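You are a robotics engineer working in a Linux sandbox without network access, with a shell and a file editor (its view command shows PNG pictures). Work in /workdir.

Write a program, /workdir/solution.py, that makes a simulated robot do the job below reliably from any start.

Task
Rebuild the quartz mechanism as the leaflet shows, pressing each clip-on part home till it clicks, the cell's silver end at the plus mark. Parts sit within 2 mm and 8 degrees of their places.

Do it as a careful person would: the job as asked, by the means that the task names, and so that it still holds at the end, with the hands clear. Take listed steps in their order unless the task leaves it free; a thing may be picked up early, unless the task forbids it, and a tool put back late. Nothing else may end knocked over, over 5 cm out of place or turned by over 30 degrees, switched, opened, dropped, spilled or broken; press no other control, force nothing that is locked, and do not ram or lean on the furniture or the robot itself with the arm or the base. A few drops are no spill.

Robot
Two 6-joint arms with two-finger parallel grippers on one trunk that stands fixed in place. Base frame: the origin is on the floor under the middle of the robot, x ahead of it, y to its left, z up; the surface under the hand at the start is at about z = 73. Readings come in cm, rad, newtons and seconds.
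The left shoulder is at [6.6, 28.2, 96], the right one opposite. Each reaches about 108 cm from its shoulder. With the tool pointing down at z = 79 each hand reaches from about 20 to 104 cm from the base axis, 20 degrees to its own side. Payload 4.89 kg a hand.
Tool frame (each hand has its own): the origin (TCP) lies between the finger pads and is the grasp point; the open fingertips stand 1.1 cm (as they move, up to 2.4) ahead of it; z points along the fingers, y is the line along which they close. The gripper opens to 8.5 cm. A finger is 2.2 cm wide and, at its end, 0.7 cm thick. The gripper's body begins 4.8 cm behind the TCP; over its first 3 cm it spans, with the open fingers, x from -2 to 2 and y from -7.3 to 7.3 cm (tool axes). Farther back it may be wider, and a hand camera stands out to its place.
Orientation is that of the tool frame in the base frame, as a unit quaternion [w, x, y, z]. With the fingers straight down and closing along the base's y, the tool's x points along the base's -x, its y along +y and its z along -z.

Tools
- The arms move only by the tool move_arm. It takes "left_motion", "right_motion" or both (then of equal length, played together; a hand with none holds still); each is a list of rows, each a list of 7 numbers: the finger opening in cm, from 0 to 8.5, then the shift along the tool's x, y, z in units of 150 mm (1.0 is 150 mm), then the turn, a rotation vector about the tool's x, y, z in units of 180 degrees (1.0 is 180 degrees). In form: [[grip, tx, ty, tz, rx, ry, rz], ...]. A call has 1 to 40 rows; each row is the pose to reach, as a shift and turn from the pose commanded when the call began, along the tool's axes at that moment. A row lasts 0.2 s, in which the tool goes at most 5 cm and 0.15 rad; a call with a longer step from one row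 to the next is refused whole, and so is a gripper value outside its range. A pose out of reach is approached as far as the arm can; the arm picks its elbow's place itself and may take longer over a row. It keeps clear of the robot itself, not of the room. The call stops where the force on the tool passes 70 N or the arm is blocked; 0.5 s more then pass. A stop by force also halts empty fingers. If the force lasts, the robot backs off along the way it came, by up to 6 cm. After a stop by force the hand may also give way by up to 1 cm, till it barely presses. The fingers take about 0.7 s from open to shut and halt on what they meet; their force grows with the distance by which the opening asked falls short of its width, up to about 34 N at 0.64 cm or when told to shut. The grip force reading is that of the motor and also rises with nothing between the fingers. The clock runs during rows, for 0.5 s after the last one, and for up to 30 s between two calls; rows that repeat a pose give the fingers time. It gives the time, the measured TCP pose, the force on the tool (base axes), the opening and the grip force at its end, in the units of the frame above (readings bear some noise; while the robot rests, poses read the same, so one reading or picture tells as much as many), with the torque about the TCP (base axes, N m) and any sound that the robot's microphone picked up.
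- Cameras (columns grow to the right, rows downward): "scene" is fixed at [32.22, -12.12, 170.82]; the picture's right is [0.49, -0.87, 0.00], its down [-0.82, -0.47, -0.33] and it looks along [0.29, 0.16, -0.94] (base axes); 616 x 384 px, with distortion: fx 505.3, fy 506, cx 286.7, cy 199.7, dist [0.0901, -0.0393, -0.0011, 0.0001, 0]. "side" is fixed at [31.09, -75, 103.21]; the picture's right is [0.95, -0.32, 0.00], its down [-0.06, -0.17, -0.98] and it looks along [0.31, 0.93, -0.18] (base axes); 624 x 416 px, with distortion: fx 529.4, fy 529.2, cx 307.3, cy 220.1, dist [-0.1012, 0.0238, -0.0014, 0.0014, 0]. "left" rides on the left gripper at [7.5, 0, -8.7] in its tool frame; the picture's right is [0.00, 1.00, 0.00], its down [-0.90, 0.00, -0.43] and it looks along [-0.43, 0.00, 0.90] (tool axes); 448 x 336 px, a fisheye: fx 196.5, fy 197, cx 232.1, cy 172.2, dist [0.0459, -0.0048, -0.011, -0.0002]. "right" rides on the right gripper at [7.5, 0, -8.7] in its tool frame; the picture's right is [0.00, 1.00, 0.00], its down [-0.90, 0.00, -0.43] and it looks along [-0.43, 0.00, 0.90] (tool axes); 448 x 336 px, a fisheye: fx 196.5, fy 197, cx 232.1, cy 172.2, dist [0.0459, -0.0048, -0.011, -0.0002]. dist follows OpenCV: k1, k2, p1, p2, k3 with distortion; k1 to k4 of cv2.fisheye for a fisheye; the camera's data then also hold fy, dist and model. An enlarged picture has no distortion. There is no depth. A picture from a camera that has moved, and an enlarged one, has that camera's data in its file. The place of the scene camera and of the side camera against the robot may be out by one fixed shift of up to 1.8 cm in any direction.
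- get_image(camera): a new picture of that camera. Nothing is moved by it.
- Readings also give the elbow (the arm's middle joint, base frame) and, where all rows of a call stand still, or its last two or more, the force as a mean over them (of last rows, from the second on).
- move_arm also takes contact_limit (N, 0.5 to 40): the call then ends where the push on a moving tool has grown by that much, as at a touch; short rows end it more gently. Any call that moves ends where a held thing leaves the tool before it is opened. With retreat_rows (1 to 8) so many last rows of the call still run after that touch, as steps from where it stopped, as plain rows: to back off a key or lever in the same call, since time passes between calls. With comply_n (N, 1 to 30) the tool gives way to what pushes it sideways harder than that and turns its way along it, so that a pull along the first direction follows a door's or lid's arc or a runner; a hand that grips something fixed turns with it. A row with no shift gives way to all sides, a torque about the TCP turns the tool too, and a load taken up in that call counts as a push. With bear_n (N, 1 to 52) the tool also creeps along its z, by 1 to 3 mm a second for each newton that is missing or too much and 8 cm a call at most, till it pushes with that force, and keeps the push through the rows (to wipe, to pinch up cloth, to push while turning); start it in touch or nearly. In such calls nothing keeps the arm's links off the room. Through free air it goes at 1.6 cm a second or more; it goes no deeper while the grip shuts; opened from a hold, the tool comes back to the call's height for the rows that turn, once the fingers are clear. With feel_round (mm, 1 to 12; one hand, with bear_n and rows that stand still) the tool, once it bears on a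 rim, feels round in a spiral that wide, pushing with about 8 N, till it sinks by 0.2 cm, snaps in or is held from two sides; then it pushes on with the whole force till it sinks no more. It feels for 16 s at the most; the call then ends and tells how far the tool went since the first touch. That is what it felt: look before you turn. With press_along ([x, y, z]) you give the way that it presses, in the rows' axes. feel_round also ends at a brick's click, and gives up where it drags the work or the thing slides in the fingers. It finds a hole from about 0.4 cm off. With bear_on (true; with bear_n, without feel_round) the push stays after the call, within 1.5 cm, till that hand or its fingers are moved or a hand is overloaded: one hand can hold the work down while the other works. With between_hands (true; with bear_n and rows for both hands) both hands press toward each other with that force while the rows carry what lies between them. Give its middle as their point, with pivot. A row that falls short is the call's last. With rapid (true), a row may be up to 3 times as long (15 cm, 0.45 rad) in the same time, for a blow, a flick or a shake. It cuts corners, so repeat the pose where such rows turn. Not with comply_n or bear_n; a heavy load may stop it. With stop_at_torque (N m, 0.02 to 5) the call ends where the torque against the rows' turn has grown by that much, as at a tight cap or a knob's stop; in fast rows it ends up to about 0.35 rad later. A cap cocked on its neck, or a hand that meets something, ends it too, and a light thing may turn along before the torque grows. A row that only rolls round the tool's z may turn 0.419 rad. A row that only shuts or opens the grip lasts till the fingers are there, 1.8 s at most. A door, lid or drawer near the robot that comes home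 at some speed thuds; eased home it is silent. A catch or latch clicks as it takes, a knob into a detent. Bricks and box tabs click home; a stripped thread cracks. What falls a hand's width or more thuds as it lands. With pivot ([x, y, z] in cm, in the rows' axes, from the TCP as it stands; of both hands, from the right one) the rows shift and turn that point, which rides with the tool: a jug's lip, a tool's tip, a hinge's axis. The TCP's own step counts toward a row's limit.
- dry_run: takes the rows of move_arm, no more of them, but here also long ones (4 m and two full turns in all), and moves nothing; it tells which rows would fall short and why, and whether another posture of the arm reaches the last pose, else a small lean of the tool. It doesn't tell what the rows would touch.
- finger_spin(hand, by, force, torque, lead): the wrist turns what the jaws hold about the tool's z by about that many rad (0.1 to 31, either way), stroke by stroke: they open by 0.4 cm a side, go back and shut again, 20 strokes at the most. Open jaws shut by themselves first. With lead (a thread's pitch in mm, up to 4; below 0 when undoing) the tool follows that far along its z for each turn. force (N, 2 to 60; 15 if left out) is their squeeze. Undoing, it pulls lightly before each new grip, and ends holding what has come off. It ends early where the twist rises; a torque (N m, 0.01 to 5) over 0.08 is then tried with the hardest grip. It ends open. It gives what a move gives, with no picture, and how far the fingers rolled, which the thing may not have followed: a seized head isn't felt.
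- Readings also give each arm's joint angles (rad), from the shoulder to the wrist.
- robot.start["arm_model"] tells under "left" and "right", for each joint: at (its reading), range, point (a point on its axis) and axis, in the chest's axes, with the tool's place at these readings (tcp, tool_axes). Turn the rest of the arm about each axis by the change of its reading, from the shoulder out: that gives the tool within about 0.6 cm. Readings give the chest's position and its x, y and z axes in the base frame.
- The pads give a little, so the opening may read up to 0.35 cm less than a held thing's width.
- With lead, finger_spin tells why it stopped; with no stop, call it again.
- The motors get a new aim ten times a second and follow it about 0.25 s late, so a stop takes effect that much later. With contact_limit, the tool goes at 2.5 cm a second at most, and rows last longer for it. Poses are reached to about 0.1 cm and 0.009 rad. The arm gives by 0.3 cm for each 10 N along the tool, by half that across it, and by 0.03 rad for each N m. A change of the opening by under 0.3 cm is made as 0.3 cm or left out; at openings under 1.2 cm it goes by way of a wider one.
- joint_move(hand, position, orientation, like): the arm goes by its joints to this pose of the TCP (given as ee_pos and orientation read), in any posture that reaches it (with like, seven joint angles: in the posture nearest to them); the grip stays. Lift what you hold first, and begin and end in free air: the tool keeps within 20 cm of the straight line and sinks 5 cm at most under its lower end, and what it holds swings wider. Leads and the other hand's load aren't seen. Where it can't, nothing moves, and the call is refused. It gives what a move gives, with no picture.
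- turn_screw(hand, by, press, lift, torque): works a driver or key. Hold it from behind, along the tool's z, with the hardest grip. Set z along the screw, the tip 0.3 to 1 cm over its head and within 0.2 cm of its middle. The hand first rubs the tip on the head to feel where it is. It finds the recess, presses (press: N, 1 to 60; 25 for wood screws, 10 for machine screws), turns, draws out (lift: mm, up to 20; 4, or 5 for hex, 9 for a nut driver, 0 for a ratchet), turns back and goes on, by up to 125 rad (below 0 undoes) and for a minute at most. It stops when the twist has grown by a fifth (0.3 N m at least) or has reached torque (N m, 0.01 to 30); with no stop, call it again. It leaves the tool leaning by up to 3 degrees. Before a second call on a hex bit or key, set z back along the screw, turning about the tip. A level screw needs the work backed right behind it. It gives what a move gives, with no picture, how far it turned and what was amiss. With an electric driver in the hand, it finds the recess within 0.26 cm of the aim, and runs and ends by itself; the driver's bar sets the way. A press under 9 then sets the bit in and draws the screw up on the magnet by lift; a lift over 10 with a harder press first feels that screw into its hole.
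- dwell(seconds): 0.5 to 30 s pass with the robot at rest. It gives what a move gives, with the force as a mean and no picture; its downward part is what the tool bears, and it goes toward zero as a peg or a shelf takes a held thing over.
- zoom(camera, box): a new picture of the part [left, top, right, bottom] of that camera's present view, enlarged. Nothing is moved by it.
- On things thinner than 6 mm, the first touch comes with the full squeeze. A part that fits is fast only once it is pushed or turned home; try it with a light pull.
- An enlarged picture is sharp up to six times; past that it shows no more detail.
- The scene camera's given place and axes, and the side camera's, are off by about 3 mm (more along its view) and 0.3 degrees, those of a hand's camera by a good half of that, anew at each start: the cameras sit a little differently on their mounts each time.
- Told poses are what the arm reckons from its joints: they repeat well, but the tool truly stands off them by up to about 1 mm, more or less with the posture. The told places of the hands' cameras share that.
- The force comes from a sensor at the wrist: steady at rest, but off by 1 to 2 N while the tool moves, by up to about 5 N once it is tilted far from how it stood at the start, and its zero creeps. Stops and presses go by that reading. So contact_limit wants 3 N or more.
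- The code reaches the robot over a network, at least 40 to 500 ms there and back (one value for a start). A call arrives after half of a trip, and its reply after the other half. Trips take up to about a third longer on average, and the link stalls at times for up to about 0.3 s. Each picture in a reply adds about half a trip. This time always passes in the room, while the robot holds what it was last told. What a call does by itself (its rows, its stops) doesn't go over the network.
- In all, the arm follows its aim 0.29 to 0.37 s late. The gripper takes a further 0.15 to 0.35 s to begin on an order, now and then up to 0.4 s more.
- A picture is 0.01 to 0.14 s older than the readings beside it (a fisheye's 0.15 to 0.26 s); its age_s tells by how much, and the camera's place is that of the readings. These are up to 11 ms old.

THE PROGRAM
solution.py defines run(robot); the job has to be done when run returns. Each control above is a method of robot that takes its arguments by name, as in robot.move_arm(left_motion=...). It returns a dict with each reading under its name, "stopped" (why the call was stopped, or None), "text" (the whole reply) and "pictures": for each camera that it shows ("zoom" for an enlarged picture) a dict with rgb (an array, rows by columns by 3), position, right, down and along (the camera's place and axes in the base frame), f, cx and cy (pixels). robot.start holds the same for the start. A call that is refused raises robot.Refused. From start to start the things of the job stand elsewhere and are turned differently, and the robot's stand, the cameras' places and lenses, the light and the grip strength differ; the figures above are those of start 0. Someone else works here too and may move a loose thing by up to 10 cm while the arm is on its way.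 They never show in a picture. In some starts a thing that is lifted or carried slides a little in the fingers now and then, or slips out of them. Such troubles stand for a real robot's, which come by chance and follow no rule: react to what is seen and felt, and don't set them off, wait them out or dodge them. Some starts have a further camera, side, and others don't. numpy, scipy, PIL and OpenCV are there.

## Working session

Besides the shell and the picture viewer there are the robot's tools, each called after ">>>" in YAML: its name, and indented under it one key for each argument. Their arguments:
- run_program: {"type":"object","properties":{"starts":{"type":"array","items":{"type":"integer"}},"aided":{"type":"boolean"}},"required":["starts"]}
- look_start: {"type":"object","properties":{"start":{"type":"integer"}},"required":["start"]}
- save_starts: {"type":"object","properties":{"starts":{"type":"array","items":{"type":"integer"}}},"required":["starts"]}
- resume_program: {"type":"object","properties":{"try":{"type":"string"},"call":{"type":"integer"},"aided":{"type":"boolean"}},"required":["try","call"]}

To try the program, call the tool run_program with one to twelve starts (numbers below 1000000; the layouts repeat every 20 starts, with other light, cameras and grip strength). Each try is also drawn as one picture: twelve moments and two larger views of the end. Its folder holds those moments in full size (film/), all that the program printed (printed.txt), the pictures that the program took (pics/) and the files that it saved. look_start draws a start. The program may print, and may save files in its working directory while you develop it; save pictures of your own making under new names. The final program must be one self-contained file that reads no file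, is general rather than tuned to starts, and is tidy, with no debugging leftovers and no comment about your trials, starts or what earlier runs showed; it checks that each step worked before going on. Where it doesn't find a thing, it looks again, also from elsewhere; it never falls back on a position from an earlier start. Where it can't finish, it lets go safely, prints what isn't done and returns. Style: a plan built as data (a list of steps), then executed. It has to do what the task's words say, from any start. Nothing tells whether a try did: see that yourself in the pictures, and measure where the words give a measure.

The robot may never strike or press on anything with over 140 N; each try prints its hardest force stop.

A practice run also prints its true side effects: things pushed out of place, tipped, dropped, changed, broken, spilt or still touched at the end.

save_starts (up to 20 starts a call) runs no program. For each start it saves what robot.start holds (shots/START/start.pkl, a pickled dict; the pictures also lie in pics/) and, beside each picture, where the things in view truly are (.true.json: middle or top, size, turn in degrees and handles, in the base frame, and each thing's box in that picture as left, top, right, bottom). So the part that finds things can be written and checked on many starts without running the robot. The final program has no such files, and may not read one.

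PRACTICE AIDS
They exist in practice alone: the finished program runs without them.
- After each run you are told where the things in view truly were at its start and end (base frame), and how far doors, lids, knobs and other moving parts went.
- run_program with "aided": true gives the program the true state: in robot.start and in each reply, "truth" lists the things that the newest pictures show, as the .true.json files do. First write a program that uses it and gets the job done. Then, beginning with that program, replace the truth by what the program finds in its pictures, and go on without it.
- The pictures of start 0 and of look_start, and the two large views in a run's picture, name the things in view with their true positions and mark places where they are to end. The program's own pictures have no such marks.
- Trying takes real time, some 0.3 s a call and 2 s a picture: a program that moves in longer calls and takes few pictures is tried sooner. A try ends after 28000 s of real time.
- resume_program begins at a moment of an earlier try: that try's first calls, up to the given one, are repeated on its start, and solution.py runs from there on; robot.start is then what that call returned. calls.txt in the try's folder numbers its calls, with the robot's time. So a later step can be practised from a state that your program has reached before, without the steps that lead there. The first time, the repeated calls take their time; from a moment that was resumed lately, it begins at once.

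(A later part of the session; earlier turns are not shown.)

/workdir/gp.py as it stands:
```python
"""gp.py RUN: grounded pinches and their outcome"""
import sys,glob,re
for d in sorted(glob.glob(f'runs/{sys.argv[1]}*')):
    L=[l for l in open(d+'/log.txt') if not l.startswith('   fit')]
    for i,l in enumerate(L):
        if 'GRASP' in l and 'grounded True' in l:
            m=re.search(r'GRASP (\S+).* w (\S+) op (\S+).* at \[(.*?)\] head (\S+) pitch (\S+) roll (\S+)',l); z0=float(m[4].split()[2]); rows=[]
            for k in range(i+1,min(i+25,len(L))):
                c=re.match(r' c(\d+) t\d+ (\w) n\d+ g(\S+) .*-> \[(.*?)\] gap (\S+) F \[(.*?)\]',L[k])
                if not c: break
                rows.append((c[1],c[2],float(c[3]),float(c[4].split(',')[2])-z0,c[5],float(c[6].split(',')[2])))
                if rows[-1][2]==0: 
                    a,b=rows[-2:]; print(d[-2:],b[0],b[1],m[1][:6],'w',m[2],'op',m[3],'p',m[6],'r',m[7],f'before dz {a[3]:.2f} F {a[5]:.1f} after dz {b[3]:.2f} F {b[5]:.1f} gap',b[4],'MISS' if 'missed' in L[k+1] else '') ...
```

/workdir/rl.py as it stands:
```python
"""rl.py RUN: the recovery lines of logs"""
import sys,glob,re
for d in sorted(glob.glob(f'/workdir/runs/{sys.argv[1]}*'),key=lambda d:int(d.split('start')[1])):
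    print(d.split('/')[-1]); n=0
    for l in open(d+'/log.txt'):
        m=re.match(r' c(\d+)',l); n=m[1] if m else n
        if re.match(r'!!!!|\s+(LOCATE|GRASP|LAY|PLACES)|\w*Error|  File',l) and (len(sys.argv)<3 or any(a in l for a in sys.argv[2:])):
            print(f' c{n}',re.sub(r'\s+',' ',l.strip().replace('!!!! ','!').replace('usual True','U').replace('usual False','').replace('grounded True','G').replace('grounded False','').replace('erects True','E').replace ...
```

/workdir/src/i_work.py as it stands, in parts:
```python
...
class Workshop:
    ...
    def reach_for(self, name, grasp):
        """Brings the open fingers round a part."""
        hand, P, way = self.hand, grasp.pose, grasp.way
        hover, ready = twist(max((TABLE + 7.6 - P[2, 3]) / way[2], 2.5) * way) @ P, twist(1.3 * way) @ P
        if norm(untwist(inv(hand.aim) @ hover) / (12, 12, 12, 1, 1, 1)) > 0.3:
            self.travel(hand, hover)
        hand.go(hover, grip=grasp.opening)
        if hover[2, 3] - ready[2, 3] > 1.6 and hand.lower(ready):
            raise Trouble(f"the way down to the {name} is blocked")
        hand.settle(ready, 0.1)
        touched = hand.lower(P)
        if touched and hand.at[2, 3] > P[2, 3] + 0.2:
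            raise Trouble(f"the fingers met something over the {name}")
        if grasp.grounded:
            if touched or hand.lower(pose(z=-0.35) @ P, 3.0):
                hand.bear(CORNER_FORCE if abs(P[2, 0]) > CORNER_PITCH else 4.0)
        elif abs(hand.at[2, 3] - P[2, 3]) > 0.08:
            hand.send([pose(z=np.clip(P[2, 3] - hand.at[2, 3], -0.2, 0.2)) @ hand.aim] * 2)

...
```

```bash
cd /workdir && python3 rl.py 042_start4 '!' LOCATE GRASP LAY | sed 's/pics \[[^]]*\] around \[[^]]*\]//; s/merit /m/; s/the fingers //; s/ [0-9]*s$//' | cut -c1-150
```

```text
042_start4
 c42 !line_up (circuit card): DROPPED
 c50 LOCATE circuit card  sup 0.93 share 1.0 at [46.27 8.61 73.11] tilt 90 TRUE ([46.3, 8.6, 73.2], 90)
 c50 GRASP circuit card m1.65 w 1.90 op 2.80 G at [44.67 9.05 75.72] head 164 pitch 24 roll 0 lay 0.74
 c59 !take (circuit card): missed the circuit card
 c68 LOCATE circuit card  sup 0.92 share 0.99 at [46.59 8.24 73.07] tilt 90 TRUE ([46.6, 8.2, 73.2], 90)
 c68 GRASP circuit card m1.65 w 1.90 op 2.80 G at [44.83 8.54 75.72] head -10 pitch -24 roll -0 lay 0.74
 c79 !take (circuit card): missed the circuit card
 c89 LOCATE circuit card  sup 0.93 share 0.98 at [46.76 7.89 73.1 ] tilt 90 TRUE ([46.8, 7.9, 73.2], 90)
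 c89 GRASP circuit card m1.69 w 1.90 op 2.80 G at [45.21 7.96 75.72] head -3 pitch 24 roll -0 lay 0.75
 c99 !take (circuit card): missed the circuit card
 c109 LOCATE circuit card  sup 0.94 share 1.0 at [46.65 7.56 73.09] tilt 90 TRUE ([46.7, 7.5, 73.2], 90)
 c109 GRASP circuit card m1.77 w 1.90 op 2.80 G at [45.09 7.54 75.7 ] head 1 pitch 24 roll -0 lay 0.75
 c119 !take (circuit card): missed the circuit card
 c129 LOCATE circuit card  sup 0.95 share 0.96 at [46.68 7.22 73.06] tilt 90 TRUE ([46.7, 7.2, 73.2], 90)
 c129 GRASP circuit card m1.65 w 1.90 op 2.80 G at [46.97 7.22 75.72] head 1 pitch -24 roll -0 lay 0.74
 c140 !take (circuit card): missed the circuit card
 c142 !GAVE UP circuit card
 c157 !line_up (bridge plate): DROPPED
 c165 LOCATE bridge plate  sup 0.79 share 1.0 at [55.97 0.31 73.75] tilt 24 TRUE ([56.0, 0.3, 73.9], 24)
 c165 GRASP bridge plate m2.59 w 7.60 op 8.50 at [55.35 0.92 75.82] head -80 pitch -27 roll 11 lay 0.29
 c172 !take (bridge plate): missed the bridge plate
 c181 LOCATE bridge plate  sup 0.82 share 1.0 at [54.99 0.42 73.78] tilt 20 TRUE ([55.0, 0.4, 73.9], 20)
 c181 GRASP bridge plate m2.42 w 7.60 op 8.50 G at [54.8 0.71 75.57] head -90 pitch 7 roll 6 lay 0.12
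 c190 LAY bridge plate cost 0.42 PROP pitch -6 roll 0 tilt 6 drop 0.00
 c196 LAY at [55.74 -8.94 75.24] head 7
 c204 LOCATE bridge plate  sup 0.85 share 0.01 at [55.7 -8.99 74.91] tilt 0 TRUE ([55.7, -9.0, 75.0], 0)
 c204 GRASP bridge plate m3.31 w 7.60 op 8.50 U at [54.51 -9.13 75.84] head -173 pitch 0 roll 0 lay 0.71
 c242 !line_up (silver contact): DROPPED
 c251 LOCATE silver contact  sup 0.73 share 0.86 at [72.47 4.41 73.51] tilt 90 TRUE ([72.5, 4.4, 73.6], 90)
 c251 GRASP silver contact m3.15 w 0.13 op 1.03 at [70.58 4.46 75.76] head 180 pitch 30 roll -0 lay 0.35
 c259 LAY silver contact cost 0.35 PROP pitch -54 roll 14 tilt 14 drop 0.00
 c264 LAY at [40.64 1.84 74.01] head -135
 c272 LOCATE silver contact  sup 0.9 share 1.0 at [39.97 2.15 72.98] tilt 90 TRUE ([40.0, 2.2, 73.1], 90)
 c272 GRASP silver contact m1.24 w 1.20 op 1.70 G at [38.63 2.85 75.61] head -28 pitch -42 roll 0 lay 0.16
 c281 !take (silver contact): missed the silver contact
 c290 LOCATE silver contact  sup 0.78 share 1.0 at [40.41 2.02 72.94] tilt 90 TRUE ([40.4, 2.1, 73.1], 90)
 c290 GRASP silver contact m1.52 w 1.80 op 2.70 G at [40.54 2.35 75.72] head -117 pitch -30 roll 0 lay 0.74
 c299 !take (silver contact): missed the silver contact
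 c308 LOCATE silver contact  sup 0.82 share 1.0 at [40.44 1.76 72.98] tilt 90 TRUE ([40.5, 1.8, 73.1], 90)
 c308 GRASP silver contact m1.52 w 1.80 op 2.70 G at [40.23 1.42 75.72] head 62 pitch -30 roll -0 lay 0.74
 c319 !take (silver contact): missed the silver contact
 c328 LOCATE silver contact  sup 0.92 share 1.0 at [40.89 1.66 72.99] tilt 90 TRUE ([40.9, 1.7, 73.1], 90)
 c328 GRASP silver contact m1.67 w 1.20 op 2.10 G at [41.56 1.34 75.72] head 155 pitch -30 roll -0 lay 0.74
 c337 !take (silver contact): missed the silver contact
 c347 LOCATE silver contact  sup 0.89 share 1.0 at [40.65 1.08 72.97] tilt 90 TRUE ([40.7, 1.1, 73.1], 90)
 c347 GRASP silver contact m1.53 w 1.80 op 2.70 G at [40.41 0.76 75.71] head 57 pitch -30 roll -0 lay 0.74
 c358 !take (silver contact): missed the silver contact
 c360 !GAVE UP silver contact
 c371 !examine (gold contact): DROPPED
 c379 LOCATE gold contact  sup 0.79 share 1.0 at [52.62 -6.76 73.96] tilt 90 TRUE ([52.7, -6.8, 74.1], 90)
 c379 GRASP gold contact m1.52 w 1.80 op 2.70 G at [52.2 -6.69 76.72] head -10 pitch -30 roll 0 lay 0.74
 c389 !take (gold contact): missed the gold contact
 c399 LOCATE gold contact  sup 0.76 share 1.0 at [52.68 -7.34 73.97] tilt 90 TRUE ([52.7, -7.3, 74.1], 90)
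 c399 GRASP gold contact m1.54 w 1.80 op 2.70 G at [51.9 -7.25 76.71] head -7 pitch -30 roll 0 lay 0.74
 c409 !take (gold contact): missed the gold contact
 c419 LOCATE gold contact  sup 0.82 share 1.0 at [52.98 -8.01 74. ] tilt 90 TRUE ([53.0, -8.0, 74.1], 90)
 c419 GRASP gold contact m1.37 w 1.80 op 2.30 G at [52.21 -8.11 76.69] head 8 pitch -30 roll -0 lay 0.74
 c430 !take (gold contact): missed the gold contact
 c440 LOCATE gold contact  sup 0.81 share 1.0 at [53.26 -7.94 73.93] tilt 90 TRUE ([53.3, -7.9, 74.1], 90)
 c440 GRASP gold contact m1.60 w 1.80 op 2.70 G at [53.58 -7.9 76.69] head -175 pitch -30 roll -0 lay 0.76
 c449 !take (gold contact): missed the gold contact
 c458 LOCATE gold contact  sup 0.72 share 1.0 at [53.28 -8.51 73.97] tilt 90 TRUE ([53.3, -8.5, 74.1], 90)
 c458 GRASP gold contact m1.52 w 1.80 op 2.70 G at [53.62 -8.48 76.72] head -176 pitch -30 roll -0 lay 0.74
 c467 !take (gold contact): missed the gold contact
 c469 !GAVE UP gold contact
 c514 !examine (hanger plate): DROPPED
 c522 LOCATE hanger plate  sup 0.94 share 1.0 at [61.48 -5.11 72.91] tilt 0 TRUE ([61.5, -5.1, 73.1], 0)
 c522 GRASP hanger plate m1.79 w 3.00 op 3.90 G at [60.07 -5.35 75.67] head 10 pitch -24 roll -0 lay 0.13
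 c533 !take (hanger plate): missed the hanger plate
 c543 LOCATE hanger plate  sup 0.94 share 1.0 at [61.5 -4.29 72.88] tilt 0 TRUE ([61.5, -4.3, 73.1], 0)
 c543 GRASP hanger plate m1.79 w 3.00 op 3.90 G at [61.78 -4.28 75.67] head -178 pitch -24 roll 0 lay 0.13
 c552 !take (hanger plate): missed the hanger plate
 c561 LOCATE hanger plate  sup 0.94 share 1.0 at [61.42 -5.24 72.9 ] tilt 0 TRUE ([61.5, -5.2, 73.1], 0)
 c561 GRASP hanger plate m1.79 w 3.00 op 3.90 G at [61.71 -5.17 75.67] head -169 pitch -24 roll -0 lay 0.13
 c571 !take (hanger plate): missed the hanger plate
 c580 LOCATE hanger plate  sup 0.96 share 1.0 at [61.45 -5.32 72.91] tilt 1 TRUE ([61.5, -5.3, 73.1], 0)
 c580 GRASP hanger plate m1.87 w 3.00 op 3.90 G at [60.53 -5.49 75.67] head -169 pitch 23 roll 0 lay 0.17
 c591 LAY hanger plate cost 0.30 PROP pitch 24 roll 0 tilt 0 drop 0.19
 c598 LAY at [ 57.39 -21.66 75.11] head -172
 c605 LOCATE hanger plate  sup 0.92 share 0.0 at [ 57.43 -21.64 74.82] tilt 0 TRUE ([57.5, -21.6, 75.0], 0)
 c605 GRASP hanger plate m3.26 w 3.00 op 3.90 U at [ 57.66 -21.61 76.65] head -171 pitch -10 roll 0 lay 0.84
```

```bash
cd /workdir && python3 gp.py 042; wc -l src/*.py dev/*.py
```

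```text
t0 210 l bridge w 3.35 op 4.25 p -30 r 7 before dz -0.17 F 7.9 after dz -0.08 F 7.8 gap 3.4 
t0 360 r gold w 1.20 op 2.10 p -42 r 0 before dz -0.11 F 10.3 after dz -0.09 F 9.9 gap 1.19 
t0 382 r gold w 1.20 op 2.10 p -24 r -0 before dz -0.08 F 9.0 after dz -0.06 F 9.7 gap 1.19 
t0 404 r gold w 1.20 op 2.10 p 36 r -0 before dz -0.08 F 8.7 after dz -0.10 F 9.2 gap 1.19 
t0 506 r hanger w 3.00 op 3.90 p -12 r 1 before dz -0.24 F 3.0 after dz -0.15 F 5.9 gap 2.99 
t2 59 r circui w 3.80 op 4.30 p 30 r 0 before dz -0.19 F 7.7 after dz -0.02 F 10.4 gap 0.0 MISS
t2 78 r circui w 1.90 op 2.80 p 24 r -0 before dz -0.15 F 6.8 after dz 0.07 F 10.5 gap 0.0 MISS
t2 97 r circui w 1.90 op 2.80 p 24 r -0 before dz -0.18 F 13.1 after dz 0.25 F 15.5 gap 0.0 MISS
t2 116 r circui w 1.90 op 2.80 p -24 r -0 before dz -0.18 F 8.8 after dz 0.01 F 10.4 gap 0.0 MISS
t2 134 r circui w 1.90 op 2.80 p 24 r -0 before dz -0.18 F 10.1 after dz 0.03 F 13.9 gap 0.28 MISS
t2 167 r bridge w 7.60 op 8.50 p -9 r -5 before dz -0.33 F 1.3 after dz 0.63 F 14.8 gap 4.71 MISS
t2 186 r bridge w 1.36 op 2.26 p -24 r -0 before dz -0.18 F 11.8 after dz -0.16 F 13.0 gap 1.27 
t2 207 r bridge w 3.35 op 3.85 p 24 r 0 before dz -0.21 F 12.2 after dz -0.14 F 14.0 gap 3.35 
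t2 367 r gold w 1.20 op 2.10 p -36 r -0 before dz -0.13 F 8.4 after dz -0.08 F 8.3 gap 1.21 
t2 391 r gold w 1.20 op 2.10 p -43 r -2 before dz -0.09 F 15.2 after dz -0.14 F 14.7 gap 0.0 MISS
t2 409 r gold w 1.20 op 2.10 p -42 r -0 before dz -0.13 F 14.4 after dz -0.12 F 15.3 gap 0.0 MISS
t2 533 r hanger w 3.00 op 3.90 p -24 r -0 before dz -0.22 F 10.6 after dz -0.14 F 12.4 gap 3.01 
t2 552 r hanger w 3.00 op 3.90 p -24 r 0 before dz -0.18 F 5.9 after dz -0.11 F 7.8 gap 2.91 
t4 59 l circui w 1.90 op 2.80 p 24 r 0 before dz -0.15 F 7.5 after dz 0.03 F 10.3 gap 0.14 MISS
t4 79 l circui w 1.90 op 2.80 p -24 r -0 before dz -0.16 F 10.4 after dz 0.00 F 13.0 gap 0.0 MISS
t4 99 l circui w 1.90 op 2.80 p 24 r -0 before dz -0.14 F 8.2 after dz 0.04 F 13.8 gap 0.27 MISS
t4 119 l circui w 1.90 op 2.80 p 24 r -0 before dz -0.12 F 9.2 after dz 0.02 F 12.0 gap 0.27 MISS
t4 140 l circui w 1.90 op 2.80 p -24 r -0 before dz -0.17 F 10.1 after dz 0.04 F 13.8 gap 0.95 MISS
t4 189 l bridge w 7.60 op 8.50 p 7 r 6 before dz -0.32 F 0.7 after dz -0.23 F 3.4 gap 7.62 
t4 281 r silver w 1.20 op 1.70 p -42 r 0 before dz -0.12 F 7.1 after dz -0.15 F 7.4 gap 0.0 MISS
t4 299 r silver w 1.80 op 2.70 p -30 r 0 before dz -0.17 F 9.8 after dz -0.01 F 11.6 gap 0.0 MISS
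t4 319 r silver w 1.80 op 2.70 p -30 r -0 before dz -0.15 F 8.9 after dz -0.02 F 11.4 gap 0.24 MISS
t4 337 r silver w 1.20 op 2.10 p -30 r -0 before dz -0.12 F 9.6 after dz -0.07 F 10.3 gap 0.0 MISS
t4 358 r silver w 1.80 op 2.70 p -30 r -0 before dz -0.15 F 9.5 after dz -0.02 F 10.9 gap 0.0 MISS
t4 389 r gold w 1.80 op 2.70 p -30 r 0 before dz -0.14 F 8.6 after dz -0.05 F 9.8 gap 0.0 MISS
t4 409 r gold w 1.80 op 2.70 p -30 r 0 before dz -0.15 F 8.8 after dz -0.14 F 9.3 gap 0.0 MISS
t4 430 r gold w 1.80 op 2.30 p -30 r -0 before dz -0.09 F 9.2 after dz -0.10 F 8.8 gap 0.0 MISS
t4 449 r gold w 1.80 op 2.70 p -30 r -0 before dz -0.12 F 9.4 after dz 0.01 F 11.4 gap 0.0 MISS
t4 467 r gold w 1.80 op 2.70 p -30 r -0 before dz -0.14 F 9.6 after dz -0.03 F 11.8 gap 0.0 MISS
t4 533 r hanger w 3.00 op 3.90 p -24 r -0 before dz -0.23 F 8.8 after dz 0.05 F 11.3 gap 0.0 MISS
t4 552 r hanger w 3.00 op 3.90 p -24 r 0 before dz -0.22 F 8.8 after dz 0.03 F 11.9 gap 0.0 MISS
t4 571 r hanger w 3.00 op 3.90 p -24 r -0 before dz -0.20 F 11.2 after dz -0.06 F 12.7 gap 0.0 MISS
t4 590 r hanger w 3.00 op 3.90 p 23 r 0 before dz -0.21 F 8.4 after dz -0.09 F 10.0 gap 2.96 
t6 186 r silver w 1.20 op 2.10 p -36 r 0 before dz -0.07 F 6.7 after dz -0.05 F 7.0 gap 1.2 
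t6 287 r silver w 1.20 op 2.10 p -26 r -2 before dz -0.09 F 7.4 after dz -0.04 F 9.4 gap 0.0 MISS
t6 305 r silver w 1.20 op 2.10 p -48 r 0 before dz -0.07 F 6.8 after dz -0.06 F 7.3 gap 1.2 
t6 375 r gold w 1.20 op 2.10 p -24 r 0 before dz -0.14 F 8.7 after dz -0.12 F 8.9 gap 1.2 
t6 397 r gold w 1.20 op 2.10 p -24 r 0 before dz -0.08 F 8.3 after dz -0.06 F 8.3 gap 1.2 
t6 420 r gold w 1.20 op 2.10 p 36 r 0 before dz -0.06 F 7.4 after dz -0.04 F 7.8 gap 1.2 
t6 463 r gold w 1.20 op 2.10 p -24 r 0 before dz -0.08 F 9.0 after dz -0.05 F 9.6 gap 1.2 
t6 487 r gold w 1.20 op 2.10 p -48 r -0 before dz -0.05 F 4.0 after dz -0.04 F 4.5 gap 1.2 
t6 509 r gold w 1.20 op 2.10 p -26 r 3 before dz -0.09 F 7.5 after dz -0.18 F 7.2 gap 0.0 MISS
t6 527 r gold w 1.20 op 2.10 p 24 r 0 before dz -0.09 F 7.4 after dz -0.07 F 7.8 gap 1.2 
t6 631 r hanger w 3.00 op 3.90 p 24 r 0 before dz -0.17 F 10.2 after dz 0.06 F 14.1 gap 0.0 MISS
t6 650 r hanger w 3.00 op 3.90 p -24 r -0 before dz -0.17 F 10.1 after dz 0.21 F 13.7 gap 0.0 MISS
t6 670 r hanger w 3.00 op 3.90 p 24 r 0 before dz -0.06 F 10.2 after dz 0.14 F 13.2 gap 0.32 MISS
t6 689 r hanger w 3.00 op 3.90 p 24 r 0 before dz -0.19 F 10.7 after dz -0.14 F 10.6 gap 3.8 MISS
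t6 708 r hanger w 3.00 op 3.90 p -24 r -0 before dz -0.16 F 10.0 after dz -0.14 F 11.1 gap 3.8 MISS
   223 src/a_geometry.py
   228 src/b_models.py
   172 src/c_fitting.py
   177 src/d_hand.py
    58 src/e_parts.py
   166 src/f_finding.py
   326 src/g_seeing.py
   186 src/h_grasping.py
    15 src/head.py
   460 src/i_work.py
    43 src/k_plan.py
    19 dev/e1.py
    36 dev/e2.py
    33 dev/e3.py
    39 dev/e4.py
    34 dev/e5.py
     1 dev/f1.py
   131 dev/main.py
    16 dev/t1.py
   121 dev/t2.py
    12 dev/t3.py
   117 dev/t4.py
    11 dev/t5.py
    13 dev/t6.py
    14 dev/t7.py
    15 dev/t8.py
    46 dev/trace.py
  2712 total
```

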